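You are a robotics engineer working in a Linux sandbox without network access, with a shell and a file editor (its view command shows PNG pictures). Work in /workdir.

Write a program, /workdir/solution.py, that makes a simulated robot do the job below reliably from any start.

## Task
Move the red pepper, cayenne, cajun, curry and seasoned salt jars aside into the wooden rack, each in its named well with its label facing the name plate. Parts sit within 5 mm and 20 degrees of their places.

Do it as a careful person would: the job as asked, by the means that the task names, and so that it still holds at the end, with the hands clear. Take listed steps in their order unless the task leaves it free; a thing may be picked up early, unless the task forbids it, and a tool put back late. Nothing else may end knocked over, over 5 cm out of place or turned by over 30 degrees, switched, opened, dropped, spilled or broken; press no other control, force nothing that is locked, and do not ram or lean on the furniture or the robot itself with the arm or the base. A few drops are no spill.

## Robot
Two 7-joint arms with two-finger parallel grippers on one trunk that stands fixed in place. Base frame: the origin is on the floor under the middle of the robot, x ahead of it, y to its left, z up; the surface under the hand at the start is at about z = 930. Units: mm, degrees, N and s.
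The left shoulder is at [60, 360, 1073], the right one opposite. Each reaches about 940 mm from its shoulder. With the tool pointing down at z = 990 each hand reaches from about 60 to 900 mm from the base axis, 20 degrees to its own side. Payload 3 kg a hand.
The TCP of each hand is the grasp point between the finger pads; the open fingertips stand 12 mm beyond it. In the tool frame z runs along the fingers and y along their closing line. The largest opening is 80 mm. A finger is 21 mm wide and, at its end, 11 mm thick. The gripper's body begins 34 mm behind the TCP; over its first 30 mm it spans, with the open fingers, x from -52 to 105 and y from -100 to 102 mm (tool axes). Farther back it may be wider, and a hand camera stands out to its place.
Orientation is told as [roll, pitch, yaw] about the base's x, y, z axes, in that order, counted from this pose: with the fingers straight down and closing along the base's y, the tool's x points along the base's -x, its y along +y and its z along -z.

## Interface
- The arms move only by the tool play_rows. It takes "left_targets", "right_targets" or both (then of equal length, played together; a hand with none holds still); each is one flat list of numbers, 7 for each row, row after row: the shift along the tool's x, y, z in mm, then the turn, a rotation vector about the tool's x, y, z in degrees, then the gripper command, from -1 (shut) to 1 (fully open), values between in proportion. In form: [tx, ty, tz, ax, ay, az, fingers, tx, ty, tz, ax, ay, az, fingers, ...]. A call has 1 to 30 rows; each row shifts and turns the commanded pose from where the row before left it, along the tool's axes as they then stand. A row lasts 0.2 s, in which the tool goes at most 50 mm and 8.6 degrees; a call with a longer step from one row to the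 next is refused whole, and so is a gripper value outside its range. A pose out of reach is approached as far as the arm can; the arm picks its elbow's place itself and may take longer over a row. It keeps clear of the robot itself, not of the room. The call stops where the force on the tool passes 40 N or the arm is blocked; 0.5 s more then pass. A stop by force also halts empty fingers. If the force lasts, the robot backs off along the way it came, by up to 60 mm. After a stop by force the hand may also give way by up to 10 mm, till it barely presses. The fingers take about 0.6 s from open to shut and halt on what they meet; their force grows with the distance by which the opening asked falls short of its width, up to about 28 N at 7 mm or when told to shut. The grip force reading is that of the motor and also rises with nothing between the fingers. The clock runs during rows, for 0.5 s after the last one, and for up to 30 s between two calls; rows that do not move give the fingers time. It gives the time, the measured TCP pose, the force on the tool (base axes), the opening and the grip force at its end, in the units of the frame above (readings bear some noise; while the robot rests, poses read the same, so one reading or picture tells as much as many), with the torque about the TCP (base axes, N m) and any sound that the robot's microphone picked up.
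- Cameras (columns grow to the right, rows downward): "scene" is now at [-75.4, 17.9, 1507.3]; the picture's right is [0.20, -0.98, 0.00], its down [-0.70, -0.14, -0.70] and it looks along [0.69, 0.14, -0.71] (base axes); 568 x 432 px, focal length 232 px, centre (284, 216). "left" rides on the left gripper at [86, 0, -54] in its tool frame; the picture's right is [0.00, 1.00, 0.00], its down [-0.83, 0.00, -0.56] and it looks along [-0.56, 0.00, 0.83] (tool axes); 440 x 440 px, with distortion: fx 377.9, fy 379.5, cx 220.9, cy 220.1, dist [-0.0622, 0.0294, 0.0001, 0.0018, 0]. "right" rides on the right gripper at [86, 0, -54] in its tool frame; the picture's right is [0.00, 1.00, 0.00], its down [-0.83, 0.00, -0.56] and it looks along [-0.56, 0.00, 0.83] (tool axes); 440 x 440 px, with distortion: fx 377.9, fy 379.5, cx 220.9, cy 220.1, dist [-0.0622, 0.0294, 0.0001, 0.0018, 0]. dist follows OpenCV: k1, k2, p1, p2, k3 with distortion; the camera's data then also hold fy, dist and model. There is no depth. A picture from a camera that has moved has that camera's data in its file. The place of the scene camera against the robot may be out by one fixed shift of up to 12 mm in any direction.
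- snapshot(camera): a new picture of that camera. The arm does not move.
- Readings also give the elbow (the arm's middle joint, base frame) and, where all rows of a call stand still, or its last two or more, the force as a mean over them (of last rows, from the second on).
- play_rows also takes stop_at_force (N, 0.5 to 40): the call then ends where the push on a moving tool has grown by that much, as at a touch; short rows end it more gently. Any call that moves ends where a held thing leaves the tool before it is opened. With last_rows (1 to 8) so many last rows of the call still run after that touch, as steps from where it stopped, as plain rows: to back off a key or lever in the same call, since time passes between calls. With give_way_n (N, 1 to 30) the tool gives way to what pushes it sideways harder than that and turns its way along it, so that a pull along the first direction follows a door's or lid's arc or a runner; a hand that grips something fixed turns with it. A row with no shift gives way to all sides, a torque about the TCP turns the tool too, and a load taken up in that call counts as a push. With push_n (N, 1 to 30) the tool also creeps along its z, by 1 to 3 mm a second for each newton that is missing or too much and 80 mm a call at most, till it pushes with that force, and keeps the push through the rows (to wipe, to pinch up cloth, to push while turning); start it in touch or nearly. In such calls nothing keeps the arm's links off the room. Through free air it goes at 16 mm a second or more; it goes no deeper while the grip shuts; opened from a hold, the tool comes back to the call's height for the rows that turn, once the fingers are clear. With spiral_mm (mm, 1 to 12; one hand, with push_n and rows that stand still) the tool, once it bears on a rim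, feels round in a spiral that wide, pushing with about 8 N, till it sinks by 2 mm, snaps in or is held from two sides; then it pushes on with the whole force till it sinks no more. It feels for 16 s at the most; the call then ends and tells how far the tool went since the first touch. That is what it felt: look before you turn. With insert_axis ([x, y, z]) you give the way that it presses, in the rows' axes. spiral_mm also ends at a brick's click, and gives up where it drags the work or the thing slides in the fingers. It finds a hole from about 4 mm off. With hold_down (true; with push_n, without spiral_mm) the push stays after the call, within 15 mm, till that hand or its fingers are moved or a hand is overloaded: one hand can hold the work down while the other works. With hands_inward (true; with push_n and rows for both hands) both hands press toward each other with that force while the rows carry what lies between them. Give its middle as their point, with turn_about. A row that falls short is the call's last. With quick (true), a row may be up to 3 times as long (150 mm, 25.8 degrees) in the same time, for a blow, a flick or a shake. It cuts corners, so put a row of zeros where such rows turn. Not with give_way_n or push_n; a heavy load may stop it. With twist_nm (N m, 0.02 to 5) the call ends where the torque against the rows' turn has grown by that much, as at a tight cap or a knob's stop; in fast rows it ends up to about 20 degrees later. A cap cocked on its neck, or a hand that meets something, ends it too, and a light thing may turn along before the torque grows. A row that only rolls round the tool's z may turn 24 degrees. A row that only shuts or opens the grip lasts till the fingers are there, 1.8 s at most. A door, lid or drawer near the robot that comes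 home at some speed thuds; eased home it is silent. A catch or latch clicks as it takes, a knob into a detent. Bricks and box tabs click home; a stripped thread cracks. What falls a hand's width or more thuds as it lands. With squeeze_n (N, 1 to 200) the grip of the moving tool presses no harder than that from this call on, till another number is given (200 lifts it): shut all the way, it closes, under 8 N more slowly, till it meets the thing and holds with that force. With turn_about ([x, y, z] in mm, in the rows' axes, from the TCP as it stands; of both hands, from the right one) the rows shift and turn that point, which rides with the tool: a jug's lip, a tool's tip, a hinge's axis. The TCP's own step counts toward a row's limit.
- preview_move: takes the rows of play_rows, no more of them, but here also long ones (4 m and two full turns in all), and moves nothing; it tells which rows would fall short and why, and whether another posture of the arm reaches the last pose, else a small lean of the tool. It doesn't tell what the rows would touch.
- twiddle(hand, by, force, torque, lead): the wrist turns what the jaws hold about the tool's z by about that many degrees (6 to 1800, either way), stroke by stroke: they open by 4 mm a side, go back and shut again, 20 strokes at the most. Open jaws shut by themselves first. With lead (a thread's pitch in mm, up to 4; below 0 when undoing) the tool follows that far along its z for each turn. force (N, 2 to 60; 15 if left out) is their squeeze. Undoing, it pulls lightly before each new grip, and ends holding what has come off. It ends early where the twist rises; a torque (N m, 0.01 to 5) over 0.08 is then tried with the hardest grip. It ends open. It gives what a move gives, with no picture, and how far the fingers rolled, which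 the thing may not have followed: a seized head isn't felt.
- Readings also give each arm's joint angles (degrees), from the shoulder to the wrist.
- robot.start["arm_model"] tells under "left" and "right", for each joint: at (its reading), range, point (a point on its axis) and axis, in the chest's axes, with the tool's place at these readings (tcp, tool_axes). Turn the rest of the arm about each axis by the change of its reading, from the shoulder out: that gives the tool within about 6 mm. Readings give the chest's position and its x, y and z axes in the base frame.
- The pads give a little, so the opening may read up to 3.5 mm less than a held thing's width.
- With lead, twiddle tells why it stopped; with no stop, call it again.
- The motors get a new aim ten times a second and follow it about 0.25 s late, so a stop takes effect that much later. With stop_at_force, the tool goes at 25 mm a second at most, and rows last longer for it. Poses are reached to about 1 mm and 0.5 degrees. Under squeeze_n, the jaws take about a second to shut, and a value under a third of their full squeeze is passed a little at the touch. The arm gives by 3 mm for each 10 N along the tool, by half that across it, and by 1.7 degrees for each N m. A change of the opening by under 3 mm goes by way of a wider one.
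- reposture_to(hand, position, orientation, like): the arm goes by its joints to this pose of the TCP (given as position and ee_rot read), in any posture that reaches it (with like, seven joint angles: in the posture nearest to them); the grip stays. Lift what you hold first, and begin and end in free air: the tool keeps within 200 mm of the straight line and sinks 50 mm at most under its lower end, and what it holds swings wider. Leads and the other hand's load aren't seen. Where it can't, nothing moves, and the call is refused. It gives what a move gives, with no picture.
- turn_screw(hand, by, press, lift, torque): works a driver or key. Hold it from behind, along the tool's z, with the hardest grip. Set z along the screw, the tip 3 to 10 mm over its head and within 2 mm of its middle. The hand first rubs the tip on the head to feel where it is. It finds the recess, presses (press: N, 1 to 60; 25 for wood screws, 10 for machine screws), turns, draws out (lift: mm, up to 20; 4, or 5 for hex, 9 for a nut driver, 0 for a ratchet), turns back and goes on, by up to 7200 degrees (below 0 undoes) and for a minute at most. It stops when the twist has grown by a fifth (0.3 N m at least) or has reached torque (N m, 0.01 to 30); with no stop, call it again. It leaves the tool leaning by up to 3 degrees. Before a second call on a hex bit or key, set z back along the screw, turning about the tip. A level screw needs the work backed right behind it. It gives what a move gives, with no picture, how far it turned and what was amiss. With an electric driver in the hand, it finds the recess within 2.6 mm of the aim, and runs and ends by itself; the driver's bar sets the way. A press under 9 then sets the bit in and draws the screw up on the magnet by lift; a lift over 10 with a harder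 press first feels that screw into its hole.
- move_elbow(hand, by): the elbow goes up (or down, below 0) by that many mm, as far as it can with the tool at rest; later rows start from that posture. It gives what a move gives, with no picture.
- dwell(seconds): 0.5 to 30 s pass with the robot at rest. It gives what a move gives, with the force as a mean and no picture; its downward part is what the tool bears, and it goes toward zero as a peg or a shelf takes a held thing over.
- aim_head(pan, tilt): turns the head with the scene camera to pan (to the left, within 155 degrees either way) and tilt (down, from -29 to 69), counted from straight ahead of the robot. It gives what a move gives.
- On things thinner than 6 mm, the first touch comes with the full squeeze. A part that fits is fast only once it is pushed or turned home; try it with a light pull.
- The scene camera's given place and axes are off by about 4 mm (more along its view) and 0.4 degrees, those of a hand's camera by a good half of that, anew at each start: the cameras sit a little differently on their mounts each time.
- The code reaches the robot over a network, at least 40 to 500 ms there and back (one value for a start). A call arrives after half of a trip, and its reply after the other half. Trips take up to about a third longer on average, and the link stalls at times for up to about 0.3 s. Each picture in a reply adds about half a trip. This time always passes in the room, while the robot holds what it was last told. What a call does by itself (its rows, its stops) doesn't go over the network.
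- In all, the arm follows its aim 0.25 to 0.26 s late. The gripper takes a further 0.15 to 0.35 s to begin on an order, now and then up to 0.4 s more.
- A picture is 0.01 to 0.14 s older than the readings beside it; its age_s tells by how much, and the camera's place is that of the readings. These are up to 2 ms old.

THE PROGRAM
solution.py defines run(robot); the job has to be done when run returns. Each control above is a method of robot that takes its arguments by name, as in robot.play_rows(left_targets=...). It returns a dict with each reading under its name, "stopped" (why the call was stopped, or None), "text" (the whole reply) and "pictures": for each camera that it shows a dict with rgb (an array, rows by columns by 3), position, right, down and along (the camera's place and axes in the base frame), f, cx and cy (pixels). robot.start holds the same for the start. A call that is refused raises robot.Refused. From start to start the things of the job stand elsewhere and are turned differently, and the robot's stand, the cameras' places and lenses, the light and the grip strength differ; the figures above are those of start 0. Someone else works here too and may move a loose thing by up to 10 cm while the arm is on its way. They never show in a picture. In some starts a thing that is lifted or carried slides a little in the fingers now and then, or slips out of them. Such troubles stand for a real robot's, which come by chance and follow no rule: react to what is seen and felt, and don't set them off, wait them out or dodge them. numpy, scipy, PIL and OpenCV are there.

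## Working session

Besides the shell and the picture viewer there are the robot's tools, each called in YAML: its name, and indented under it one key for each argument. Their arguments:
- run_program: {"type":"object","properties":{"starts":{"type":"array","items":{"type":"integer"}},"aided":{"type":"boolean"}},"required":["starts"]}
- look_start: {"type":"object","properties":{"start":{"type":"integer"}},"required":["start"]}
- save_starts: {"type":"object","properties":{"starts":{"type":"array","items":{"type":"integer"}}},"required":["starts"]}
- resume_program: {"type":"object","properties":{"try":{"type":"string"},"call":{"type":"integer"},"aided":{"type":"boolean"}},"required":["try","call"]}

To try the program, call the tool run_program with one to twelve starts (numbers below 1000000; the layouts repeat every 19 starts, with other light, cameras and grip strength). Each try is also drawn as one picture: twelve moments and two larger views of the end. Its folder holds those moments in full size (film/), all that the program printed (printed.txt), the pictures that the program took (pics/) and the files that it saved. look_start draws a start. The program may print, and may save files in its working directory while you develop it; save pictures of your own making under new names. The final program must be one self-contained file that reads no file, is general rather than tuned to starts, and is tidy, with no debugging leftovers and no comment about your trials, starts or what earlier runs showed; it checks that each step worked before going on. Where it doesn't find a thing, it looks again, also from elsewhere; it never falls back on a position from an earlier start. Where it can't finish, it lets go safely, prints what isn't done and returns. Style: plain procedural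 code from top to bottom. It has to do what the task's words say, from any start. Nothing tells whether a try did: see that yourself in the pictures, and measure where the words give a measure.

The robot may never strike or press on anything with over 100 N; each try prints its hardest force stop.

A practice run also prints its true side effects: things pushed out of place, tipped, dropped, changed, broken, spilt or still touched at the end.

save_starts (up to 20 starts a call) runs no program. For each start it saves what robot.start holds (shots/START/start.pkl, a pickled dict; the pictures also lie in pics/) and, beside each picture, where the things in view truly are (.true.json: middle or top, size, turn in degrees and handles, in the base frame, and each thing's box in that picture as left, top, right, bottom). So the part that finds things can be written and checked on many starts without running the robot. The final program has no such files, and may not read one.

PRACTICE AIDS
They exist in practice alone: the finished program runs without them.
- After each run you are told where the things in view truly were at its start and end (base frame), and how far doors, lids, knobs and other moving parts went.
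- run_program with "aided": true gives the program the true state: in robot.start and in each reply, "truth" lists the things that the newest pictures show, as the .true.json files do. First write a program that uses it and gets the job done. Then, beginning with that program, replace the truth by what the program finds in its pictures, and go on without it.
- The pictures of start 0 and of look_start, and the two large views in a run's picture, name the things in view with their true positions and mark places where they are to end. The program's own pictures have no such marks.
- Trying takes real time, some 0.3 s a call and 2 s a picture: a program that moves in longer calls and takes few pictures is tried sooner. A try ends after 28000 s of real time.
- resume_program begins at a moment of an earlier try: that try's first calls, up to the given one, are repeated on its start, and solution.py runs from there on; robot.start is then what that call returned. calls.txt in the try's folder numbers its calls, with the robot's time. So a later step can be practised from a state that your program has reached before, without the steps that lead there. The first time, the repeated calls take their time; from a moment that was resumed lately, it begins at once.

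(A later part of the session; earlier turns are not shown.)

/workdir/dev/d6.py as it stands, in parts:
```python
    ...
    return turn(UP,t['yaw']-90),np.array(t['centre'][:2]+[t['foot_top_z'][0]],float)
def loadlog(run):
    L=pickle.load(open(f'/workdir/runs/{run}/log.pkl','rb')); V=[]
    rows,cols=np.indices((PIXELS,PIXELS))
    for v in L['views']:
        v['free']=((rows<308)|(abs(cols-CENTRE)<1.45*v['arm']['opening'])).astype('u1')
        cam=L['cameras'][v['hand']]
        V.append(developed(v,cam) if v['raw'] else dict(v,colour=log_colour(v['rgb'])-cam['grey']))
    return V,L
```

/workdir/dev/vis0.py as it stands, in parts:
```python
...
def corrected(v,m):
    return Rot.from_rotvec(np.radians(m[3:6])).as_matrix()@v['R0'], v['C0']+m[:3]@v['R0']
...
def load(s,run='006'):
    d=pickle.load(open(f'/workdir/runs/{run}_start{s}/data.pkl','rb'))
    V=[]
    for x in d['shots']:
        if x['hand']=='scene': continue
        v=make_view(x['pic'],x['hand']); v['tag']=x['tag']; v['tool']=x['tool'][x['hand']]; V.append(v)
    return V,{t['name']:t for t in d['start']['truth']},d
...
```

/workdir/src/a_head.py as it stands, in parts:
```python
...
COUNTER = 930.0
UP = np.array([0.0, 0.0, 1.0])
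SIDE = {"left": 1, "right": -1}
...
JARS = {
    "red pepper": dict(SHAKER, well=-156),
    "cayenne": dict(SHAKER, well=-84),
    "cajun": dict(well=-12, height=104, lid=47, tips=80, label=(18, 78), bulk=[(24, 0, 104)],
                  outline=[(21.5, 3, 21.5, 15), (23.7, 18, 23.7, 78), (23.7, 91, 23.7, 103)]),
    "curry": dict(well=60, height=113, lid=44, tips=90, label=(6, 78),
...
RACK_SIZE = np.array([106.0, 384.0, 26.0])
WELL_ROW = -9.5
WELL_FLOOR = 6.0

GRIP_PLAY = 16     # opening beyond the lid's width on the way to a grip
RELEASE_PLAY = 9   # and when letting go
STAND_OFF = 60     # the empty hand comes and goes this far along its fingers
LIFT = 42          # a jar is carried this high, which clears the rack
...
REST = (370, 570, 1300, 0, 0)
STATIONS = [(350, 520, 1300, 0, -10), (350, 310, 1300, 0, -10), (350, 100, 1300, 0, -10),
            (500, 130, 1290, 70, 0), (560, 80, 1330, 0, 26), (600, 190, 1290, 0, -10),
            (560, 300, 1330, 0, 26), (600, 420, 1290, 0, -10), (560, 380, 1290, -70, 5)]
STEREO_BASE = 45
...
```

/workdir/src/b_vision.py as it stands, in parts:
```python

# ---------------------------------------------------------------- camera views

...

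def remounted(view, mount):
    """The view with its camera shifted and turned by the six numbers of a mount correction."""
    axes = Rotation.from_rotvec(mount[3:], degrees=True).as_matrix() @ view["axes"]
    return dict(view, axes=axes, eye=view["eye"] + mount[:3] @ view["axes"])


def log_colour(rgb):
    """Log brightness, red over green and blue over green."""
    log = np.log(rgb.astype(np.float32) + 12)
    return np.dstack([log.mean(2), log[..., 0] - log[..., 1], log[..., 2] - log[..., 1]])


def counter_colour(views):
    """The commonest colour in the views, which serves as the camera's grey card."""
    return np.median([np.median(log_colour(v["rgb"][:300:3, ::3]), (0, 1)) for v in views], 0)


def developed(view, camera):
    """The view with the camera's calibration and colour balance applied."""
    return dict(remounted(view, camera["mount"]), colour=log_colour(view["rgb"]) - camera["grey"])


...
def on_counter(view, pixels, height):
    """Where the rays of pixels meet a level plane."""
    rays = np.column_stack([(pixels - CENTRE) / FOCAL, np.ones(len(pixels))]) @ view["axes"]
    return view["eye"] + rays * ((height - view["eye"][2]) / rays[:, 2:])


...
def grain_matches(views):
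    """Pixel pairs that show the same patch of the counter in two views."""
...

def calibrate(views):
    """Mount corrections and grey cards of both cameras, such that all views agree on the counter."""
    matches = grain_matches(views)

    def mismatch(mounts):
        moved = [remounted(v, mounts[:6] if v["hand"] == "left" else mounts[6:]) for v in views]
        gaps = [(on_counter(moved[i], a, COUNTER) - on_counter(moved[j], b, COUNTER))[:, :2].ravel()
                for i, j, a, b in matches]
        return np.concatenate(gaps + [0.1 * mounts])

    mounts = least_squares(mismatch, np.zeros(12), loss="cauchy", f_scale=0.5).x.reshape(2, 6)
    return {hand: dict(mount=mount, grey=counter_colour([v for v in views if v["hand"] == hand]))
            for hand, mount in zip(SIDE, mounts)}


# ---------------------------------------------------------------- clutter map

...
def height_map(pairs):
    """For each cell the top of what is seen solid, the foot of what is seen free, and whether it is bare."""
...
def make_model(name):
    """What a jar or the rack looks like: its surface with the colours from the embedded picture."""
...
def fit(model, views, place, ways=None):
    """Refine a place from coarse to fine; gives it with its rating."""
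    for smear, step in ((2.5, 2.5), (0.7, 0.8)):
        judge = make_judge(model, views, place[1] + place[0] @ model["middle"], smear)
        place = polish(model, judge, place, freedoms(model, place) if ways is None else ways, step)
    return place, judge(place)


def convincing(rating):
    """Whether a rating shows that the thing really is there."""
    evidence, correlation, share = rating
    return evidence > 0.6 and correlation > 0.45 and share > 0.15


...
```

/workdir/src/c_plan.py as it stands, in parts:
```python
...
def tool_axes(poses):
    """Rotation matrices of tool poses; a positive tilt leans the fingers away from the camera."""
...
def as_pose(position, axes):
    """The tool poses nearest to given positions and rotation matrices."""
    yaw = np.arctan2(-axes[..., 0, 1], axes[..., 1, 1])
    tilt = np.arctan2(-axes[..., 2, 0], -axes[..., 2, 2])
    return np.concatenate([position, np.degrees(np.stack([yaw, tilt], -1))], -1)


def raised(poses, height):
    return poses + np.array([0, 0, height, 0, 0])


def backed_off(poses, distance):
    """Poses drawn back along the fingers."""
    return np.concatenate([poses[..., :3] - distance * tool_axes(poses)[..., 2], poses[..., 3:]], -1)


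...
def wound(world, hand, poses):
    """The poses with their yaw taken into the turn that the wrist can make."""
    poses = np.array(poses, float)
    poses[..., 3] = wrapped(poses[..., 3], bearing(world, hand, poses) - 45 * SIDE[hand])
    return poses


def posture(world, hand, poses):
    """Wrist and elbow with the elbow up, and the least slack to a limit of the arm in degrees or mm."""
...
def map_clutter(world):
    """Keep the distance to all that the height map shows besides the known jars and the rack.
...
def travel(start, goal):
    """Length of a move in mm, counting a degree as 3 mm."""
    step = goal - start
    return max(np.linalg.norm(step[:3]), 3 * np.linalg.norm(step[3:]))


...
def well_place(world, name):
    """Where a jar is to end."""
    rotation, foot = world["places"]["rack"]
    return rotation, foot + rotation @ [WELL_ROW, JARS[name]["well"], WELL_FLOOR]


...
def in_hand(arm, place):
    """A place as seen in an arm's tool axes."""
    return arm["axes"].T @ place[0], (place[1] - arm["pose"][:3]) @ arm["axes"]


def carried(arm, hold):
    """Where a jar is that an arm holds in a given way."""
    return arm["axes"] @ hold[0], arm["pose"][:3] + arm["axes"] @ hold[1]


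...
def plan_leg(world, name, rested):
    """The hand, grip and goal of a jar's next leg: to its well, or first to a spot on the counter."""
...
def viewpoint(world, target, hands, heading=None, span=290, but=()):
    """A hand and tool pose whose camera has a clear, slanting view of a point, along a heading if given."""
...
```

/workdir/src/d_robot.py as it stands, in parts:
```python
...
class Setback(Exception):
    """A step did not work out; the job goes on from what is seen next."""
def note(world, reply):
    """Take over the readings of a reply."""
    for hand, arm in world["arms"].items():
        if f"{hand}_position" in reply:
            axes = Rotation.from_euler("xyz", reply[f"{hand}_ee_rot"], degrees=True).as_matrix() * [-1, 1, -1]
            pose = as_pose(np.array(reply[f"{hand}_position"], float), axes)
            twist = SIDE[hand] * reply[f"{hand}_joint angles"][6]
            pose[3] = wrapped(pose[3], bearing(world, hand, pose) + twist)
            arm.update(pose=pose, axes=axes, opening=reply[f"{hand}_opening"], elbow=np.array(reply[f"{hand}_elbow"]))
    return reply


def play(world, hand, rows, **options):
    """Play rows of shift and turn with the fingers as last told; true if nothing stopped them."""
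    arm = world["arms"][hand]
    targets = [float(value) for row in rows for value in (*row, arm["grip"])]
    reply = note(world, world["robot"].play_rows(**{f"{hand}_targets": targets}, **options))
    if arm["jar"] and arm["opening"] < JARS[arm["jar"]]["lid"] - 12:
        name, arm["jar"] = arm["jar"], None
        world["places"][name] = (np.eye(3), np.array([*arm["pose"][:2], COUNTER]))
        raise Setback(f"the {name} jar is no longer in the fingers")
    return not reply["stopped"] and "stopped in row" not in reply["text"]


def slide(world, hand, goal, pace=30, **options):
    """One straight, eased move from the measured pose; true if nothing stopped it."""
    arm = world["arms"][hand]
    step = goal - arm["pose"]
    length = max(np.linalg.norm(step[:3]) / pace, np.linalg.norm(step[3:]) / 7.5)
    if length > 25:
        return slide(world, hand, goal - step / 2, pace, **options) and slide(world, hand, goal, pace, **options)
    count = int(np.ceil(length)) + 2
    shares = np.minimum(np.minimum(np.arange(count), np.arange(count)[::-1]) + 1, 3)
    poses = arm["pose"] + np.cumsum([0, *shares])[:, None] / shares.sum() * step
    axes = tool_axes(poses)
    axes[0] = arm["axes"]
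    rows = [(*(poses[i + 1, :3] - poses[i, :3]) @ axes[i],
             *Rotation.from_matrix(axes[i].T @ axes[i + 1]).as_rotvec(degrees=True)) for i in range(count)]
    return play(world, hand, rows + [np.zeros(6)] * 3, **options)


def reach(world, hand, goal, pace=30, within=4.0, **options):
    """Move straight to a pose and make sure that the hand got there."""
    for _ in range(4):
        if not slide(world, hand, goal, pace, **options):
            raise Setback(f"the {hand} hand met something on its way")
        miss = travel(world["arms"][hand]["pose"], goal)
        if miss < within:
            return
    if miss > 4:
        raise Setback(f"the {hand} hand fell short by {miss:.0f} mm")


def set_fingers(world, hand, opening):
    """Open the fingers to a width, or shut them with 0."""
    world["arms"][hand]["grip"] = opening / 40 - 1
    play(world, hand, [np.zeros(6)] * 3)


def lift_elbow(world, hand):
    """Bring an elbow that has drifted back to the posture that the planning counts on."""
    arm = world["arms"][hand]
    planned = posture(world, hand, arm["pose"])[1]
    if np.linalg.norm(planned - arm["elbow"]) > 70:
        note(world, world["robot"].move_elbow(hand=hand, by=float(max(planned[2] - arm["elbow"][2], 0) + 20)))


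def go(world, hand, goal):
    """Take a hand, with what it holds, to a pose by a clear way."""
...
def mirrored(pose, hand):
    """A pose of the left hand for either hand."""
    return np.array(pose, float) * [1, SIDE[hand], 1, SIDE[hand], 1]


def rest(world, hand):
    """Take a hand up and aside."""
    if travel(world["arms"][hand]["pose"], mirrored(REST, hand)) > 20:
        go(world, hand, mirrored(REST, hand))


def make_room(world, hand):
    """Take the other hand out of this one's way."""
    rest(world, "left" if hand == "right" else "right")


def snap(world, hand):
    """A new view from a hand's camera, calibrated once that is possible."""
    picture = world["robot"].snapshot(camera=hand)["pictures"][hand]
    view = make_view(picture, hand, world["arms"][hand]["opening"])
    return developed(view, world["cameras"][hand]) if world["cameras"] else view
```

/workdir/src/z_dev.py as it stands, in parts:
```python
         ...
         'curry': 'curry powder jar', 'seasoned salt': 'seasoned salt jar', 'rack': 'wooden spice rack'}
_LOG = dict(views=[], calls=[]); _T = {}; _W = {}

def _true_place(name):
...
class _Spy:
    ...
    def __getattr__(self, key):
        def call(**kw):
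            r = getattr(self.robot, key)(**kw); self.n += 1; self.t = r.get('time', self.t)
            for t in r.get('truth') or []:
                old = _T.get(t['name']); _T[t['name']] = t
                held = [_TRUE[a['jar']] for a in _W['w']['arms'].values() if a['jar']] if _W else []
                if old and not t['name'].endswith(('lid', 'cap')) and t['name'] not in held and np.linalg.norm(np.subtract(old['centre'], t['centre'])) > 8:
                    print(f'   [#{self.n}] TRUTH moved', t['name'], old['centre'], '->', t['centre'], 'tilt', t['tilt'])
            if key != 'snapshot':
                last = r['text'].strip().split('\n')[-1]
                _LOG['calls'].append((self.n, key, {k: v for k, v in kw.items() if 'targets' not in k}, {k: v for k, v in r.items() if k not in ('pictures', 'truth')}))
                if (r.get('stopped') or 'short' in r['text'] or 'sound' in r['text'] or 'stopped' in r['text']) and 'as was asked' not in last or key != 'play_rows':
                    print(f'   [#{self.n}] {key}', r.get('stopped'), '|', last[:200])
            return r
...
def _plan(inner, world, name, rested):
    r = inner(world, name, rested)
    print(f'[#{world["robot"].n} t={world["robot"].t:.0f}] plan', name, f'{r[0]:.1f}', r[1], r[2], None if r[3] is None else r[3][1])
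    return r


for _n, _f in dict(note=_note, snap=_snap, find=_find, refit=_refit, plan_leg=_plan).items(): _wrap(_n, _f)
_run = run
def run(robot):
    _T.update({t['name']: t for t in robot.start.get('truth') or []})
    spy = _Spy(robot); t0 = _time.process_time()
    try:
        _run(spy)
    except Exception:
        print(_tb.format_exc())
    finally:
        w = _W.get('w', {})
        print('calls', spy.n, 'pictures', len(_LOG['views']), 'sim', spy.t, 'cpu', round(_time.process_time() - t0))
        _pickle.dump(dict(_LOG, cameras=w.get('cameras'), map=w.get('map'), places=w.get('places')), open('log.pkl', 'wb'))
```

```bash
cd /workdir; python3 - <<'E'
import re
def sub(p,a,b,c=1):
    s=open(p).read(); assert a in s,(p,a); open(p,'w').write(s.replace(a,b))
def between(p,a,b,new):
    s=open(p).read(); i=s.index(a); j=s.index(b,i) if b else len(s); open(p,'w').write(s[:i]+new+s[j:])
V='/workdir/src/b_vision.py'; R='/workdir/src/d_robot.py'; P='/workdir/src/c_plan.py'; H='/workdir/src/a_head.py'
sub(H,'WELL_FLOOR = 6.0','WELL_FLOOR = 8.0')
between(V,'def remounted','def log_colour','''def corrected(view, errors):
    """The view with its camera shifted and turned on its mount and the whole arm shifted, by nine numbers."""
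    axes = Rotation.from_rotvec(errors[3:6], degrees=True).as_matrix() @ view["axes"]
    return dict(view, axes=axes, eye=view["eye"] + errors[:3] @ view["axes"] + errors[6:])


''')
sub(V,'remounted(view, camera["mount"])','corrected(view, camera["errors"])')
between(V,'def calibrate','# -------','''def calibrate(views):
    """Corrections and grey cards of both cameras, such that all views agree on the counter."""
    matches = grain_matches(views)

    def mismatch(errors):
        moved = [corrected(v, errors[:9] if v["hand"] == "left" else errors[9:]) for v in views]
        gaps = [(on_counter(moved[i], a, COUNTER) - on_counter(moved[j], b, COUNTER))[:, :2].ravel()
                for i, j, a, b in matches]
        return np.concatenate(gaps + [0.3 * errors])

    solved = least_squares(mismatch, np.zeros(18), loss="cauchy", f_scale=0.5).x.reshape(2, 9)
    return {hand: dict(errors=errors, grey=counter_colour([v for v in views if v["hand"] == hand]))
            for hand, errors in zip(SIDE, solved)}


''')
sub(R,'''            pose = as_pose(np.array(reply[f"{hand}_position"], float), axes)
''','''            offset = world["cameras"][hand]["errors"][6:] if world["cameras"] else np.zeros(3)
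            pose = as_pose(reply[f"{hand}_position"] + offset, axes)
''')
sub(R,'''    axes[0] = arm["axes"]
''','''    axes[:1 if np.linalg.norm(step[3:]) > 1 else None] = arm["axes"]
''')
sub(R,'''    """One straight, eased move from the measured pose; true if nothing stopped it."""''','''    """One straight, eased move from the measured pose; true if nothing stopped it.

    A turn of under a degree is left out, as plain shifts are the more exact.
    """''')
between(R,'def reach','def set_fingers','''def reach(world, hand, goal, pace=30, within=4.0, **options):
    """Move straight to a pose and make sure that the hand got there."""
    for _ in range(4):
        if not slide(world, hand, goal, pace, **options):
            raise Setback(f"the {hand} hand met something on its way")
        miss = goal - world["arms"][hand]["pose"]
        if np.linalg.norm(miss[:3]) < within and np.linalg.norm(miss[3:]) < 2:
            return
    if travel(0, miss) > 6:
        raise Setback(f"the {hand} hand fell short")


''')
between(R,'def lift_elbow','def go(','''def lift_elbow(world, hand):
    """Raise an elbow that has sunk below the posture that the planning counts on."""
    arm = world["arms"][hand]
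    sag = posture(world, hand, arm["pose"])[1][2] - arm["elbow"][2]
    if sag > 40:
        note(world, world["robot"].move_elbow(hand=hand, by=float(sag)))


''')
sub(R,'''        name, arm["jar"] = arm["jar"], None
        world["places"][name] = (np.eye(3), np.array([*arm["pose"][:2], COUNTER]))
''','''        name, arm["jar"] = arm["jar"], None
        rotation, foot = carried(arm, arm["hold"])
        world["places"][name] = rotation, np.array([*foot[:2], COUNTER])
''')
sub('/workdir/dev/d6.py','''def loadlog(run):
    L=pickle.load(open(f'/workdir/runs/{run}/log.pkl','rb')); V=[]''','''def loadlog(run):
    L=pickle.load(open(f'/workdir/runs/{run}/log.pkl','rb')); V=[]
    for c in L['cameras'].values():
        if 'mount' in c: c['errors']=np.r_[c['mount'],0,0,0]''')
E
cat > src/e_job.py <<'E'


# ---------------------------------------------------------------- looking

def sweep(world, offsets):
    """Views from all survey stations of both hands, at each of some sideways offsets."""
    views = []
    for hand in SIDE:
        for station in STATIONS:
            pose = mirrored(station, hand)
            for offset in offsets:
                reach(world, hand, pose - [*tool_axes(pose)[:, 1] * offset * SIDE[hand], 0, 0], 40)
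                views.append(snap(world, hand))
        reach(world, hand, mirrored(REST, hand), 40)
    return views


def survey(world):
    """Calibrate the cameras, find the rack and the jars, and map the rest."""
    for hand, arm in world["arms"].items():
        reach(world, hand, raised(arm["pose"], REST[2] - arm["pose"][2]), 40)
        reach(world, hand, mirrored(REST, hand), 40)
    views = sweep(world, (0, STEREO_BASE))
    world["cameras"] = calibrate(views[::2])
    views = [developed(view, world["cameras"][view["hand"]]) for view in views]
    world["map"] = height_map(zip(views[::2], views[1::2]))
    for name in ("rack", *JARS):
        place = find(world, name, views[::2])
        if place:
            world["places"][name] = place
    map_clutter(world)


def find(world, name, views):
    return (find_jar if name in JARS else find_rack)(world["models"][name], views)


def look(world, name, hands, heading=None, span=290):
    """A view of where a thing is thought to be."""
    rotation, foot = world["places"][name]
    hand, pose = viewpoint(world, foot + rotation @ world["models"][name]["middle"], hands, heading, span, [name])
    if hand is None:
        raise Setback(f"there is no clear view of the {name}")
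    make_room(world, hand)
    go(world, hand, pose)
    return snap(world, hand)


def refit(world, name, views):
    """Refine a thing's place from new views; false if it is not there."""
    place, rating = fit(world["models"][name], views, world["places"][name])
    if convincing(rating):
        world["places"][name] = place
    return convincing(rating)


def locate(world, name, hands):
    views = [look(world, name, hands)]
    first = world["arms"][views[0]["hand"]]["pose"][3]
    views.append(look(world, name, [views[0]["hand"]], first + np.random.choice([-90, 90])))
    if not refit(world, name, views):
        raise Setback(f"the {name} is not where it was")


def check_hold(world, hand):
    """See how the jar sits in the fingers."""
    return snap(world, hand)


# ---------------------------------------------------------------- handling the jars

def seated(world, name):
    """Whether a jar stands in its well with its label to the name plate."""
    place, goal = world["places"][name], well_place(world, name)
    turned = Rotation.from_matrix(goal[0].T @ place[0]).magnitude()
    return np.linalg.norm(place[1] - goal[1]) < 4 and np.degrees(turned) < 12


def follow(world, hand, name, grip):
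    """Look at a jar that is about to be gripped; the grip, shifted as far as the jar is seen to be."""
    before = world["places"][name][1]
    if not refit(world, name, [snap(world, hand)]) or np.linalg.norm(world["places"][name][1] - before) > 5:
        raise Setback(f"the {name} jar is not where it was")
    return grip + [*(world["places"][name][1] - before), 0, 0]


def pick_up(world, hand, name, grip):
    """Grip a jar by its lid and lift it."""
    arm = world["arms"][hand]
    make_room(world, hand)
    set_fingers(world, hand, JARS[name]["lid"] + GRIP_PLAY)
    go(world, hand, backed_off(grip, STAND_OFF))
    arm["low"] = True
    grip = follow(world, hand, name, grip)
    reach(world, hand, grip, 10, 1.5, stop_at_force=5)
    follow(world, hand, name, grip)
    set_fingers(world, hand, 0)
    if abs(arm["opening"] - JARS[name]["lid"]) > 4:
        raise Setback(f"the fingers did not close on the {name} jar")
    rotation, foot = in_hand(arm, world["places"][name])
    arm["jar"], arm["hold"] = name, (rotation, foot * [1, 0, 1])
    check_hold(world, hand)
    reach(world, hand, raised(arm["pose"], LIFT), 15)
    check_hold(world, hand)


def over(world, hand, goal, height):
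    """The pose that puts the held jar at a height over a goal."""
    arm = world["arms"][hand]
    rotation = goal[0] @ carried(arm, arm["hold"])[0].T
    pose = wound(world, hand, as_pose(goal[1], rotation @ arm["axes"]))
    pose[:3] = goal[1] + height * UP - tool_axes(pose) @ arm["hold"][1]
    return pose


def shifted_over(arm, goal, height):
    """The same by a shift alone."""
    return arm["pose"] + [*(goal[1] + height * UP - carried(arm, arm["hold"])[1]), 0, 0]


def draw_back(world, hand):
    """Open the fingers a little, take the hand clear of what it worked on, and open them fully."""
    arm = world["arms"][hand]
    name, arm["jar"] = arm["jar"], None
    if name:
        world["places"][name] = carried(arm, arm["hold"])
    if arm["grip"] == -1 and arm["opening"] > 5:
        set_fingers(world, hand, min(arm["opening"] + RELEASE_PLAY, 80))
    reach(world, hand, backed_off(arm["pose"], STAND_OFF), 15)
    set_fingers(world, hand, 80)
    arm["low"] = False


def lower(world, hand, goal):
    """Lower the held jar onto a goal by touch; true if it got all the way down."""
    arm = world["arms"][hand]
    for force in (5, 10):
        slide(world, hand, shifted_over(arm, goal, -6), 4, stop_at_force=force)
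        short = (carried(arm, arm["hold"])[1] - goal[1])[2]
        if short < 3 or short > RACK_SIZE[2] - WELL_FLOOR - 2:
            break
    return short < 3


def put_down(world, hand, name, goal):
    """Carry the held jar to a goal and lower it until it stands."""
    arm = world["arms"][hand]
    hover = COUNTER + LIFT - goal[1][2]
    go(world, hand, over(world, hand, goal, hover))
    view = check_hold(world, hand)
    if goal[1][2] > COUNTER:
        refit(world, "rack", [view])
        goal = well_place(world, name)
    if travel(arm["pose"], over(world, hand, goal, hover)) > 5:
        reach(world, hand, over(world, hand, goal, hover))
    reach(world, hand, shifted_over(arm, goal, hover - 11), 10, 0.4)
    lower(world, hand, goal)
    draw_back(world, hand)
    return refit(world, name, [snap(world, hand)])


def recover(world):
    for hand, arm in world["arms"].items():
        if arm["low"]:
            draw_back(world, hand)


def move_jar(world, name):
    """Take a jar to its well, leg by leg, starting afresh after each setback."""
    rested = False
    for _ in range(5):
        try:
            hand = plan_leg(world, name, rested)[1]
            locate(world, name, sorted(SIDE, key=lambda other: other != hand))
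            if seated(world, name):
                return
            _, hand, grip, goal = plan_leg(world, name, rested)
            if hand is None:
                return
            pick_up(world, hand, name, grip)
            if put_down(world, hand, name, goal) and seated(world, name):
                return
            rested = True
        except Setback as setback:
            print(f"{name}: {setback}")
            recover(world)


def run(robot):
    world = dict(robot=robot, cameras=None, places={}, models={name: make_model(name) for name in ("rack", *JARS)},
                 arms={hand: dict(grip=1.0, jar=None, low=False) for hand in SIDE},
                 shoulder={hand: np.add(robot.start["chest position"], robot.start["arm_model"][hand]["point"][0])
                           for hand in SIDE})
    note(world, robot.start)
    survey(world)
    for name in [*JARS, *JARS]:
        if not seated(world, name):
            move_jar(world, name)
    for heading in (-45, 45):
        look(world, "rack", ["left"], heading, 380)
    for hand in SIDE:
        rest(world, hand)
E
python3 - <<'E'
p='/workdir/src/z_dev.py'
s=open(p).read()
s=s.replace("_LOG = dict(","""_OUT = []; _print = print


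def print(*a):
    _OUT.append(f'[#{_W["w"]["robot"].n if _W else 0}] ' + ' '.join(map(str, a)))


_LOG = dict(""")
s=s.replace("""            for t in r.get('truth') or []:
""","""            for t in r.get('truth') or []:
                if t['name'] == 'butter block': continue
""")
s=s.replace("print(f'   [#{self.n}] TRUTH moved'","print('TRUTH moved'").replace("print(f'   [#{self.n}] {key}', r.get('stopped'), '|', last[:200])","print('  ', key, kw.get('by', ''), last[:160], [l for l in r['text'].split('\\n') if 'sound' in l])")
s=s.replace("""print(f'[#{world["robot"].n} t={world["robot"].t:.0f}] plan', name""","print('plan', name")
s=s.replace("for _n, _f in dict(","""def _hold(inner, world, hand, *a, **k):
    arm = world['arms'][hand]
    r = inner(world, hand, *a, **k)
    if _T and arm['jar']:
        true = _true_place(arm['jar']); mine = carried(arm, arm['hold'])
        e = np.r_[(true[1] - mine[1]), Rotation.from_matrix(true[0] @ mine[0].T).as_rotvec(degrees=True)]
        if abs(e[:3]).max() > 2.5 or abs(e[3:]).max() > 3:
            print('HOLD off', arm['jar'], e, 'opening', arm['opening'])
            if _ORACLE: arm['hold'] = in_hand(arm, true)
    return r


def _lower(inner, world, hand, goal):
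    r = inner(world, hand, goal); arm = world['arms'][hand]
    print('lowered', r, carried(arm, arm['hold'])[1] - goal[1])
    return r


for _n, _f in dict(check_hold=_hold, lower=_lower, """)
s=s.replace("""        print('calls', spy.n,""","""        print('calls', spy.n,""")
s+="        open('log.txt', 'w').write('\\n'.join(_OUT) + '\\n'); _print(_OUT[-1])\n"
open(p,'w').write(s)
E
python3 dev/build.py dev; python3 -c "import solution"; df -h /workdir | tail -1
```

```text
/dev/vda        252G  2.4G   79G   3% /
```

run_program:
  starts: [42,43,44,45,46,47,48,49]
  aided: true

```text
start 42: the program ran to its end; ended at 493 s after 255 calls; force stops 0; side effects: none; picture: runs/009_start42/film.png
truly, at the start (base frame, mm): wooden spice rack middle [425.0, 394.0, 943.0], turned 89.0 degrees; red pepper jar middle [558.0, 166.0, 982.0], turned -18.0 degrees; cayenne pepper jar middle [586.0, 315.0, 982.0], turned -144.0 degrees; cajun seasoning jar middle [581.0, -83.0, 980.0], turned -84.0 degrees; curry powder jar middle [753.0, -300.0, 985.0], turned -156.0 degrees; seasoned salt jar middle [625.0, -190.0, 965.0], turned -35.0 degrees; cajun seasoning jar lid middle [581.0, -83.0, 1027.0], turned -84.0 degrees; red pepper jar lid middle [558.0, 166.0, 1029.0], turned -18.0 degrees; cayenne pepper jar lid middle [586.0, 315.0, 1029.0], turned -144.0 degrees; seasoned salt jar cap middle [625.0, -190.0, 998.0], turned -35.0 degrees; dijon mustard bottle cap middle [728.0, -116.0, 1045.0], turned -89.0 degrees; stone ground mustard bottle cap middle [726.0, -190.0, 1086.0], turned -92.0 degrees; dijon mustard bottle middle [728.0, -116.0, 991.0], turned -89.0 degrees; balsamic vinegar bottle middle [786.0, 45.0, 1062.0], turned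 -93.0 degrees; stone ground mustard bottle middle [726.0, -190.0, 1011.0], turned -92.0 degrees; white wine vinegar bottle middle [791.0, 109.0, 1062.0], turned -85.0 degrees
truly, at the end (base frame, mm): wooden spice rack middle [425.0, 394.0, 943.0], turned 89.0 degrees; red pepper jar middle [414.0, 238.0, 990.0], turned 88.0 degrees; cayenne pepper jar middle [415.0, 308.0, 990.0], turned 89.0 degrees; cajun seasoning jar middle [416.0, 381.0, 988.0], turned 89.0 degrees; curry powder jar middle [418.0, 454.0, 993.0], turned 89.0 degrees; seasoned salt jar middle [418.0, 537.0, 973.0], turned 89.0 degrees; curry powder jar lid middle [418.0, 454.0, 1044.0], turned 89.0 degrees; seasoned salt jar cap middle [418.0, 537.0, 1006.0], turned 89.0 degrees; cajun seasoning jar lid middle [416.0, 381.0, 1035.0], turned 89.0 degrees; cayenne pepper jar lid middle [415.0, 308.0, 1037.0], turned 89.0 degrees; red pepper jar lid middle [414.0, 238.0, 1037.0], turned 88.0 degrees
truly, parts that move: grinder head turns from 0 (shut) to 360 (open) degrees: -0 at the start, -0 to -0 on the way, -0 at the end
[#255] calls 255 pictures 94 sim 493.4 cpu 44

start 43: the program ran to its end; ended at 460 s after 229 calls; force stops 0; side effects: none; picture: runs/009_start43/film.png
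truly, at the start (base frame, mm): wooden spice rack middle [428.0, 426.0, 943.0], turned -98.0 degrees; red pepper jar middle [602.0, 360.0, 982.0], turned 97.0 degrees; cayenne pepper jar middle [609.0, 223.0, 982.0], turned -71.0 degrees; cajun seasoning jar middle [524.0, 184.0, 980.0], turned -97.0 degrees; curry powder jar middle [693.0, 56.0, 985.0], turned -66.0 degrees; seasoned salt jar middle [530.0, 27.0, 965.0], turned 32.0 degrees; seasoned salt jar cap middle [530.0, 27.0, 998.0], turned 32.0 degrees; curry powder jar lid middle [693.0, 56.0, 1036.0], turned -66.0 degrees; cajun seasoning jar lid middle [524.0, 184.0, 1027.0], turned -97.0 degrees; dijon mustard bottle cap middle [728.0, -66.0, 1045.0], turned -89.0 degrees; cayenne pepper jar lid middle [609.0, 223.0, 1029.0], turned -71.0 degrees; stone ground mustard bottle cap middle [726.0, -140.0, 1086.0], turned -92.0 degrees; dijon mustard bottle middle [728.0, -66.0, 991.0], turned -89.0 degrees; white wine vinegar bottle cap middle [791.0, 159.0, 1188.0], turned -85.0 degrees; balsamic vinegar bottle middle [787.0, 95.0, 1062.0], turned -93.0 degrees; stone ground mustard bottle middle [726.0, -140.0, 1011.0], turned -92.0 degrees
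truly, at the end (base frame, mm): wooden spice rack middle [428.0, 426.0, 943.0], turned -98.0 degrees; red pepper jar middle [459.0, 581.0, 990.0], turned -98.0 degrees; cayenne pepper jar middle [449.0, 508.0, 990.0], turned -98.0 degrees; cajun seasoning jar middle [438.0, 436.0, 988.0], turned -97.0 degrees; curry powder jar middle [429.0, 366.0, 993.0], turned -98.0 degrees; seasoned salt jar middle [418.0, 281.0, 973.0], turned -98.0 degrees; red pepper jar lid middle [459.0, 581.0, 1037.0], turned -98.0 degrees; cayenne pepper jar lid middle [449.0, 508.0, 1037.0], turned -98.0 degrees; cajun seasoning jar lid middle [438.0, 436.0, 1035.0], turned -97.0 degrees; curry powder jar lid middle [429.0, 366.0, 1044.0], turned -98.0 degrees; seasoned salt jar cap middle [418.0, 281.0, 1006.0], turned -98.0 degrees
[#229] calls 229 pictures 83 sim 460.1 cpu 33

start 44: the program ran to its end; ended at 422 s after 220 calls; force stops 0; side effects: none; picture: runs/009_start44/film.png
truly, at the start (base frame, mm): wooden spice rack middle [526.0, 362.0, 943.0], turned -55.0 degrees; red pepper jar middle [699.0, -57.0, 982.0], turned 45.0 degrees; cayenne pepper jar middle [738.0, 45.0, 982.0], turned -79.0 degrees; cajun seasoning jar middle [580.0, 121.0, 980.0], turned 101.0 degrees; curry powder jar middle [584.0, -93.0, 985.0], turned 126.0 degrees; seasoned salt jar middle [384.0, 46.0, 965.0], turned -105.0 degrees; curry powder jar lid middle [584.0, -93.0, 1036.0], turned 126.0 degrees; red pepper jar lid middle [699.0, -57.0, 1029.0], turned 45.0 degrees; cajun seasoning jar lid middle [580.0, 121.0, 1027.0], turned 101.0 degrees; cayenne pepper jar lid middle [738.0, 45.0, 1029.0], turned -79.0 degrees; dijon mustard bottle cap middle [778.0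, -116.0, 1045.0], turned -89.0 degrees; stone ground mustard bottle cap middle [776.0, -190.0, 1086.0], turned -92.0 degrees; seasoned salt jar cap middle [384.0, 46.0, 998.0], turned -105.0 degrees; white wine vinegar bottle cap middle [841.0, 109.0, 1188.0], turned -85.0 degrees; dijon mustard bottle middle [778.0, -116.0, 991.0], turned -89.0 degrees; balsamic vinegar bottle middle [836.0, 45.0, 1062.0], turned -93.0 degrees
truly, at the end (base frame, mm): wooden spice rack middle [526.0, 362.0, 943.0], turned -55.0 degrees; red pepper jar middle [444.0, 494.0, 990.0], turned -55.0 degrees; cayenne pepper jar middle [485.0, 437.0, 990.0], turned -55.0 degrees; cajun seasoning jar middle [525.0, 379.0, 988.0], turned -55.0 degrees; curry powder jar middle [568.0, 319.0, 993.0], turned -54.0 degrees; seasoned salt jar middle [616.0, 249.0, 973.0], turned -54.0 degrees; red pepper jar lid middle [444.0, 494.0, 1037.0], turned -55.0 degrees; cayenne pepper jar lid middle [485.0, 437.0, 1037.0], turned -55.0 degrees; cajun seasoning jar lid middle [525.0, 379.0, 1035.0], turned -55.0 degrees; curry powder jar lid middle [568.0, 319.0, 1044.0], turned -54.0 degrees
truly, parts that move: grinder head turns from 0 (shut) to 360 (open) degrees: -0 at the start, -0 to -0 on the way, -0 at the end
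[#220] calls 220 pictures 78 sim 421.8 cpu 35

start 45: the program ran to its end; ended at 582 s after 251 calls; force stops 0; side effects: none; picture: runs/009_start45/film.png
truly, at the start (base frame, mm): wooden spice rack middle [416.0, 146.0, 943.0], turned 93.0 degrees; red pepper jar middle [586.0, -100.0, 982.0], turned 144.0 degrees; cayenne pepper jar middle [537.0, 43.0, 982.0], turned 131.0 degrees; cajun seasoning jar middle [642.0, 165.0, 980.0], turned 175.0 degrees; curry powder jar middle [699.0, -168.0, 985.0], turned -114.0 degrees; seasoned salt jar middle [676.0, -319.0, 965.0], turned 159.0 degrees; red pepper jar lid middle [586.0, -100.0, 1029.0], turned 144.0 degrees; cajun seasoning jar lid middle [642.0, 165.0, 1027.0], turned 175.0 degrees; curry powder jar lid middle [699.0, -168.0, 1036.0], turned -114.0 degrees; seasoned salt jar cap middle [676.0, -319.0, 998.0], turned 159.0 degrees; stone ground mustard bottle cap middle [776.0, -240.0, 1086.0], turned -92.0 degrees; cayenne pepper jar lid middle [537.0, 43.0, 1029.0], turned 131.0 degrees; dijon mustard bottle cap middle [778.0, -166.0, 1045.0], turned -89.0 degrees; butter block middle [801.0, 209.0, 986.0], turned -91.0 degrees; stone ground mustard bottle middle [776.0, -240.0, 1011.0], turned -92.0 degrees; butter block middle [799.0, 208.0, 949.0], turned -89.0 degrees
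truly, at the end (base frame, mm): wooden spice rack middle [416.0, 146.0, 943.0], turned 93.0 degrees; red pepper jar middle [415.0, -10.0, 990.0], turned 93.0 degrees; cayenne pepper jar middle [412.0, 62.0, 990.0], turned 93.0 degrees; cajun seasoning jar middle [408.0, 132.0, 988.0], turned 93.0 degrees; curry powder jar middle [404.0, 208.0, 993.0], turned 93.0 degrees; seasoned salt jar middle [399.0, 288.0, 973.0], turned 93.0 degrees; seasoned salt jar cap middle [399.0, 288.0, 1006.0], turned 93.0 degrees; curry powder jar lid middle [404.0, 208.0, 1044.0], turned 93.0 degrees
truly, parts that move: grinder head turns from 0 (shut) to 360 (open) degrees: -0 at the start, -0 to -0 on the way, -0 at the end
[#251] calls 251 pictures 91 sim 582.0 cpu 40

start 46: the program ran to its end; ended at 441 s after 214 calls; force stops 0; side effects: none; picture: runs/009_start46/film.png
truly, at the start (base frame, mm): wooden spice rack middle [496.0, 5.0, 943.0], turned 66.0 degrees; red pepper jar middle [624.0, 273.0, 982.0], turned -177.0 degrees; cayenne pepper jar middle [745.0, 169.0, 982.0], turned 2.0 degrees; cajun seasoning jar middle [750.0, -209.0, 980.0], turned 3.0 degrees; curry powder jar middle [727.0, -287.0, 985.0], turned -130.0 degrees; seasoned salt jar middle [776.0, -18.0, 965.0], turned -138.0 degrees; red pepper jar lid middle [624.0, 273.0, 1029.0], turned -177.0 degrees; cayenne pepper jar lid middle [745.0, 169.0, 1029.0], turned 2.0 degrees; white wine vinegar bottle cap middle [891.0, 59.0, 1188.0], turned -85.0 degrees; tallow jar lid middle [897.0, 136.0, 1045.0], turned -77.0 degrees; butter block middle [851.0, 209.0, 986.0], turned -91.0 degrees; balsamic vinegar bottle cap middle [886.0, -4.0, 1187.0], turned -93.0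 degrees; butter block middle [849.0, 208.0, 949.0], turned -89.0 degrees; seasoned salt jar cap middle [776.0, -18.0, 998.0], turned -138.0 degrees; curry powder jar lid middle [727.0, -287.0, 1036.0], turned -130.0 degrees; white wine vinegar bottle middle [891.0, 59.0, 1062.0], turned -85.0 degrees
truly, at the end (base frame, mm): wooden spice rack middle [496.0, 5.0, 943.0], turned 66.0 degrees; red pepper jar middle [424.0, -132.0, 990.0], turned 66.0 degrees; cayenne pepper jar middle [455.0, -67.0, 990.0], turned 66.0 degrees; cajun seasoning jar middle [482.0, -3.0, 988.0], turned 66.0 degrees; curry powder jar middle [512.0, 60.0, 993.0], turned 66.0 degrees; seasoned salt jar middle [545.0, 143.0, 973.0], turned 65.0 degrees
truly, parts that move: grinder head turns from 0 (shut) to 360 (open) degrees: -0 at the start, -0 to -0 on the way, -0 at the end
[#214] calls 214 pictures 78 sim 440.6 cpu 33

start 47: the program ran to its end; ended at 412 s after 212 calls; force stops 0; side effects: none; picture: runs/009_start47/film.png
truly, at the start (base frame, mm): wooden spice rack middle [444.0, 388.0, 943.0], turned 86.0 degrees; red pepper jar middle [658.0, 175.0, 982.0], turned -83.0 degrees; cayenne pepper jar middle [805.0, 165.0, 982.0], turned -16.0 degrees; cajun seasoning jar middle [629.0, -43.0, 980.0], turned 79.0 degrees; curry powder jar middle [659.0, -208.0, 985.0], turned 7.0 degrees; seasoned salt jar middle [537.0, 127.0, 965.0], turned -136.0 degrees; cajun seasoning jar lid middle [629.0, -43.0, 1027.0], turned 79.0 degrees; curry powder jar lid middle [659.0, -208.0, 1036.0], turned 7.0 degrees; seasoned salt jar cap middle [537.0, 127.0, 998.0], turned -136.0 degrees; red pepper jar lid middle [658.0, 175.0, 1029.0], turned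 -83.0 degrees; stone ground mustard bottle cap middle [826.0, -190.0, 1086.0], turned -92.0 degrees; balsamic vinegar bottle cap middle [886.0, 45.0, 1187.0], turned -93.0 degrees; dijon mustard bottle cap middle [828.0, -116.0, 1045.0], turned -89.0 degrees; white wine vinegar bottle cap middle [891.0, 109.0, 1188.0], turned -85.0 degrees; dijon mustard bottle middle [828.0, -116.0, 991.0], turned -89.0 degrees; stone ground mustard bottle middle [826.0, -190.0, 1011.0], turned -92.0 degrees
truly, at the end (base frame, mm): wooden spice rack middle [444.0, 388.0, 943.0], turned 86.0 degrees; red pepper jar middle [425.0, 233.0, 990.0], turned 86.0 degrees; cayenne pepper jar middle [428.0, 303.0, 990.0], turned 85.0 degrees; cajun seasoning jar middle [433.0, 378.0, 988.0], turned 86.0 degrees; curry powder jar middle [439.0, 448.0, 993.0], turned 87.0 degrees; seasoned salt jar middle [446.0, 533.0, 973.0], turned 86.0 degrees; curry powder jar lid middle [439.0, 448.0, 1044.0], turned 87.0 degrees; seasoned salt jar cap middle [446.0, 533.0, 1006.0], turned 86.0 degrees; cajun seasoning jar lid middle [433.0, 378.0, 1035.0], turned 86.0 degrees; cayenne pepper jar lid middle [428.0, 303.0, 1037.0], turned 85.0 degrees; red pepper jar lid middle [425.0, 233.0, 1037.0], turned 86.0 degrees
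[#212] calls 212 pictures 78 sim 412.3 cpu 31

start 48: the program ran to its end; ended at 397 s after 215 calls; force stops 0; side effects: none; picture: runs/009_start48/film.png
truly, at the start (base frame, mm): wooden spice rack middle [448.0, 356.0, 943.0], turned 98.0 degrees; red pepper jar middle [552.0, 62.0, 982.0], turned -151.0 degrees; cayenne pepper jar middle [690.0, 245.0, 982.0], turned 161.0 degrees; cajun seasoning jar middle [715.0, 80.0, 980.0], turned -112.0 degrees; curry powder jar middle [673.0, -306.0, 985.0], turned 133.0 degrees; seasoned salt jar middle [562.0, -103.0, 965.0], turned 126.0 degrees; red pepper jar lid middle [552.0, 62.0, 1029.0], turned -151.0 degrees; seasoned salt jar cap middle [562.0, -103.0, 998.0], turned 126.0 degrees; cajun seasoning jar lid middle [715.0, 80.0, 1027.0], turned -112.0 degrees; white wine vinegar bottle cap middle [841.0, 59.0, 1188.0], turned -85.0 degrees; dijon mustard bottle cap middle [778.0, -166.0, 1045.0], turned -89.0 degrees; stone ground mustard bottle cap middle [776.0, -240.0, 1086.0], turned -92.0 degrees; curry powder jar lid middle [673.0, -306.0, 1036.0], turned 133.0 degrees; balsamic vinegar bottle middle [836.0, -5.0, 1062.0], turned -93.0 degrees; dijon mustard bottle middle [778.0, -166.0, 991.0], turned -89.0 degrees; cayenne pepper jar lid middle [690.0, 245.0, 1029.0], turned 161.0 degrees
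truly, at the end (base frame, mm): wooden spice rack middle [448.0, 356.0, 943.0], turned 98.0 degrees; red pepper jar middle [460.0, 201.0, 990.0], turned 98.0 degrees; cayenne pepper jar middle [451.0, 272.0, 990.0], turned 98.0 degrees; cajun seasoning jar middle [440.0, 341.0, 988.0], turned 97.0 degrees; curry powder jar middle [430.0, 414.0, 993.0], turned 98.0 degrees; seasoned salt jar middle [419.0, 497.0, 973.0], turned 98.0 degrees; curry powder jar lid middle [430.0, 414.0, 1044.0], turned 98.0 degrees; seasoned salt jar cap middle [419.0, 497.0, 1006.0], turned 98.0 degrees; cajun seasoning jar lid middle [440.0, 341.0, 1035.0], turned 97.0 degrees; cayenne pepper jar lid middle [451.0, 272.0, 1037.0], turned 98.0 degrees
truly, parts that move: grinder head turns from 0 (shut) to 360 (open) degrees: -0 at the start, -0 to -0 on the way, -0 at the end
[#215] calls 215 pictures 78 sim 397.3 cpu 36

start 49: the program ran to its end; ended at 469 s after 218 calls; force stops 0; side effects: none; picture: runs/009_start49/film.png
truly, at the start (base frame, mm): wooden spice rack middle [359.0, 196.0, 943.0], turned -103.0 degrees; red pepper jar middle [643.0, 265.0, 982.0], turned -70.0 degrees; cayenne pepper jar middle [544.0, -86.0, 982.0], turned -49.0 degrees; cajun seasoning jar middle [649.0, -257.0, 980.0], turned 24.0 degrees; curry powder jar middle [672.0, -355.0, 985.0], turned 120.0 degrees; seasoned salt jar middle [599.0, 121.0, 965.0], turned 80.0 degrees; stone ground mustard bottle cap middle [726.0, -240.0, 1086.0], turned -92.0 degrees; cajun seasoning jar lid middle [649.0, -257.0, 1027.0], turned 24.0 degrees; red pepper jar lid middle [643.0, 265.0, 1029.0], turned -70.0 degrees; cayenne pepper jar lid middle [544.0, -86.0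, 1029.0], turned -49.0 degrees; seasoned salt jar cap middle [599.0, 121.0, 998.0], turned 80.0 degrees; dijon mustard bottle cap middle [728.0, -166.0, 1045.0], turned -89.0 degrees; curry powder jar lid middle [672.0, -355.0, 1036.0], turned 120.0 degrees; white wine vinegar bottle cap middle [791.0, 59.0, 1188.0], turned -85.0 degrees; stone ground mustard bottle middle [726.0, -240.0, 1011.0], turned -92.0 degrees; balsamic vinegar bottle cap middle [786.0, -5.0, 1187.0], turned -93.0 degrees
truly, at the end (base frame, mm): wooden spice rack middle [359.0, 196.0, 943.0], turned -103.0 degrees; red pepper jar middle [403.0, 346.0, 990.0], turned -103.0 degrees; cayenne pepper jar middle [386.0, 276.0, 990.0], turned -104.0 degrees; cajun seasoning jar middle [373.0, 204.0, 988.0], turned -104.0 degrees; curry powder jar middle [355.0, 134.0, 993.0], turned -103.0 degrees; seasoned salt jar middle [338.0, 51.0, 973.0], turned -104.0 degrees; red pepper jar lid middle [403.0, 346.0, 1037.0], turned -103.0 degrees; cayenne pepper jar lid middle [386.0, 276.0, 1037.0], turned -104.0 degrees; cajun seasoning jar lid middle [373.0, 204.0, 1035.0], turned -104.0 degrees
truly, parts that move: grinder head turns from 0 (shut) to 360 (open) degrees: -0 at the start, -0 to -0 on the way, -0 at the end
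[#218] calls 218 pictures 78 sim 468.7 cpu 33
```

```bash
cd /workdir; for d in runs/009_*; do echo == $d; grep -v "\] plan\|lowered True" $d/log.txt | cut -c1-170 | head -20; done
```

```text
== runs/009_start42
[#80]    move_elbow 85.48353792551552 head pan, tilt: [10.3, 42.1] []
[#255] calls 255 pictures 94 sim 493.4 cpu 44
== runs/009_start43
[#80]    move_elbow 44.15136719762404 head pan, tilt: [24.7, 41.4] []
[#187]    move_elbow 87.3796602985783 head pan, tilt: [24.7, 41.4] []
[#193]    play_rows  stopped in row 8 (right hand): the held thing left the tool; the commanded pose is now the measured one []
[#193] seasoned salt: the seasoned salt jar is no longer in the fingers
[#227]    move_elbow 108.21458580917306 head pan, tilt: [24.7, 41.4] []
[#229] calls 229 pictures 83 sim 460.1 cpu 33
== runs/009_start44
[#85]    move_elbow 69.30272010386511 head pan, tilt: [18.0, 43.4] []
[#98]    move_elbow 176.60534401212135 head pan, tilt: [18.0, 43.4] []
[#123]    move_elbow 44.21470874598867 head pan, tilt: [18.0, 43.4] []
[#149]    move_elbow 89.61749240105064 head pan, tilt: [18.0, 43.4] []
[#188]    move_elbow 122.34581828387127 head pan, tilt: [18.0, 43.4] []
[#213]    move_elbow 69.08649908089797 head pan, tilt: [18.0, 43.4] []
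[#217]    move_elbow 189.97282992415876 head pan, tilt: [18.0, 43.4] []
[#220]    move_elbow 42.886875790152544 head pan, tilt: [18.0, 43.4] []
[#220] calls 220 pictures 78 sim 421.8 cpu 35
== runs/009_start45
[#80]    move_elbow 41.863982942701114 head pan, tilt: [-2.6, 37.3] []
[#91]    play_rows  stopped in row 8 (left hand): the held thing left the tool; the commanded pose is now the measured one []
[#91] red pepper: the red pepper jar is no longer in the fingers
[#119]    move_elbow 74.94302584044613 head pan, tilt: [-2.6, 37.3] []
[#165]    move_elbow 68.341109156107 head pan, tilt: [-2.6, 37.3] []
[#181]    move_elbow 85.72944964892645 head pan, tilt: [-2.6, 37.3] []
[#234]    move_elbow 50.43626764855276 head pan, tilt: [-2.6, 37.3] []
[#251]    move_elbow 181.92895436728236 head pan, tilt: [-2.6, 37.3] []
[#251] calls 251 pictures 91 sim 582.0 cpu 40
== runs/009_start46
[#105]    move_elbow 67.03580731449733 head pan, tilt: [-0.9, 40.8] []
[#107]    move_elbow 40.2072248445445 head pan, tilt: [-0.9, 40.8] []
[#112]    move_elbow 63.88955015155307 head pan, tilt: [-0.9, 40.8] []
[#115]    move_elbow 53.47260001817676 head pan, tilt: [-0.9, 40.8] []
[#165]    move_elbow 49.82537502351215 head pan, tilt: [-0.9, 40.8] []
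[#184]    move_elbow 67.67729704158 head pan, tilt: [-0.9, 40.8] []
[#199]    move_elbow 72.37810141300497 head pan, tilt: [-0.9, 40.8] []
[#209]    move_elbow 66.45378131240204 head pan, tilt: [-0.9, 40.8] []
[#212]    move_elbow 64.29436550924925 head pan, tilt: [-0.9, 40.8] []
[#214] calls 214 pictures 78 sim 440.6 cpu 33
== runs/009_start47
[#93]    move_elbow 89.53880120991403 head pan, tilt: [13.2, 40.2] []
[#154]    move_elbow 69.32860677363874 head pan, tilt: [13.2, 40.2] []
[#167]    move_elbow 54.595089025544894 head pan, tilt: [13.2, 40.2] []
[#210]    move_elbow 109.68114393020801 head pan, tilt: [13.2, 40.2] []
[#212] calls 212 pictures 78 sim 412.3 cpu 31
== runs/009_start48
[#181]    move_elbow 101.78117580988919 head pan, tilt: [9.5, 41.2] []
[#196]    move_elbow 56.29360377937246 head pan, tilt: [9.5, 41.2] []
[#208]    move_elbow 82.43663667598275 head pan, tilt: [9.5, 41.2] []
[#215]    move_elbow 177.01545671952 head pan, tilt: [9.5, 41.2] []
[#215] calls 215 pictures 78 sim 397.3 cpu 36
== runs/009_start49
[#120]    move_elbow 116.03262170962694 head pan, tilt: [4.5, 45.9] []
[#132]    move_elbow 62.97320807638289 head pan, tilt: [4.5, 45.9] []
[#211]    move_elbow 179.41482334210718 head pan, tilt: [4.5, 45.9] []
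[#218]    move_elbow 181.66373447689557 head pan, tilt: [4.5, 45.9] []
[#218] calls 218 pictures 78 sim 468.7 cpu 33
```

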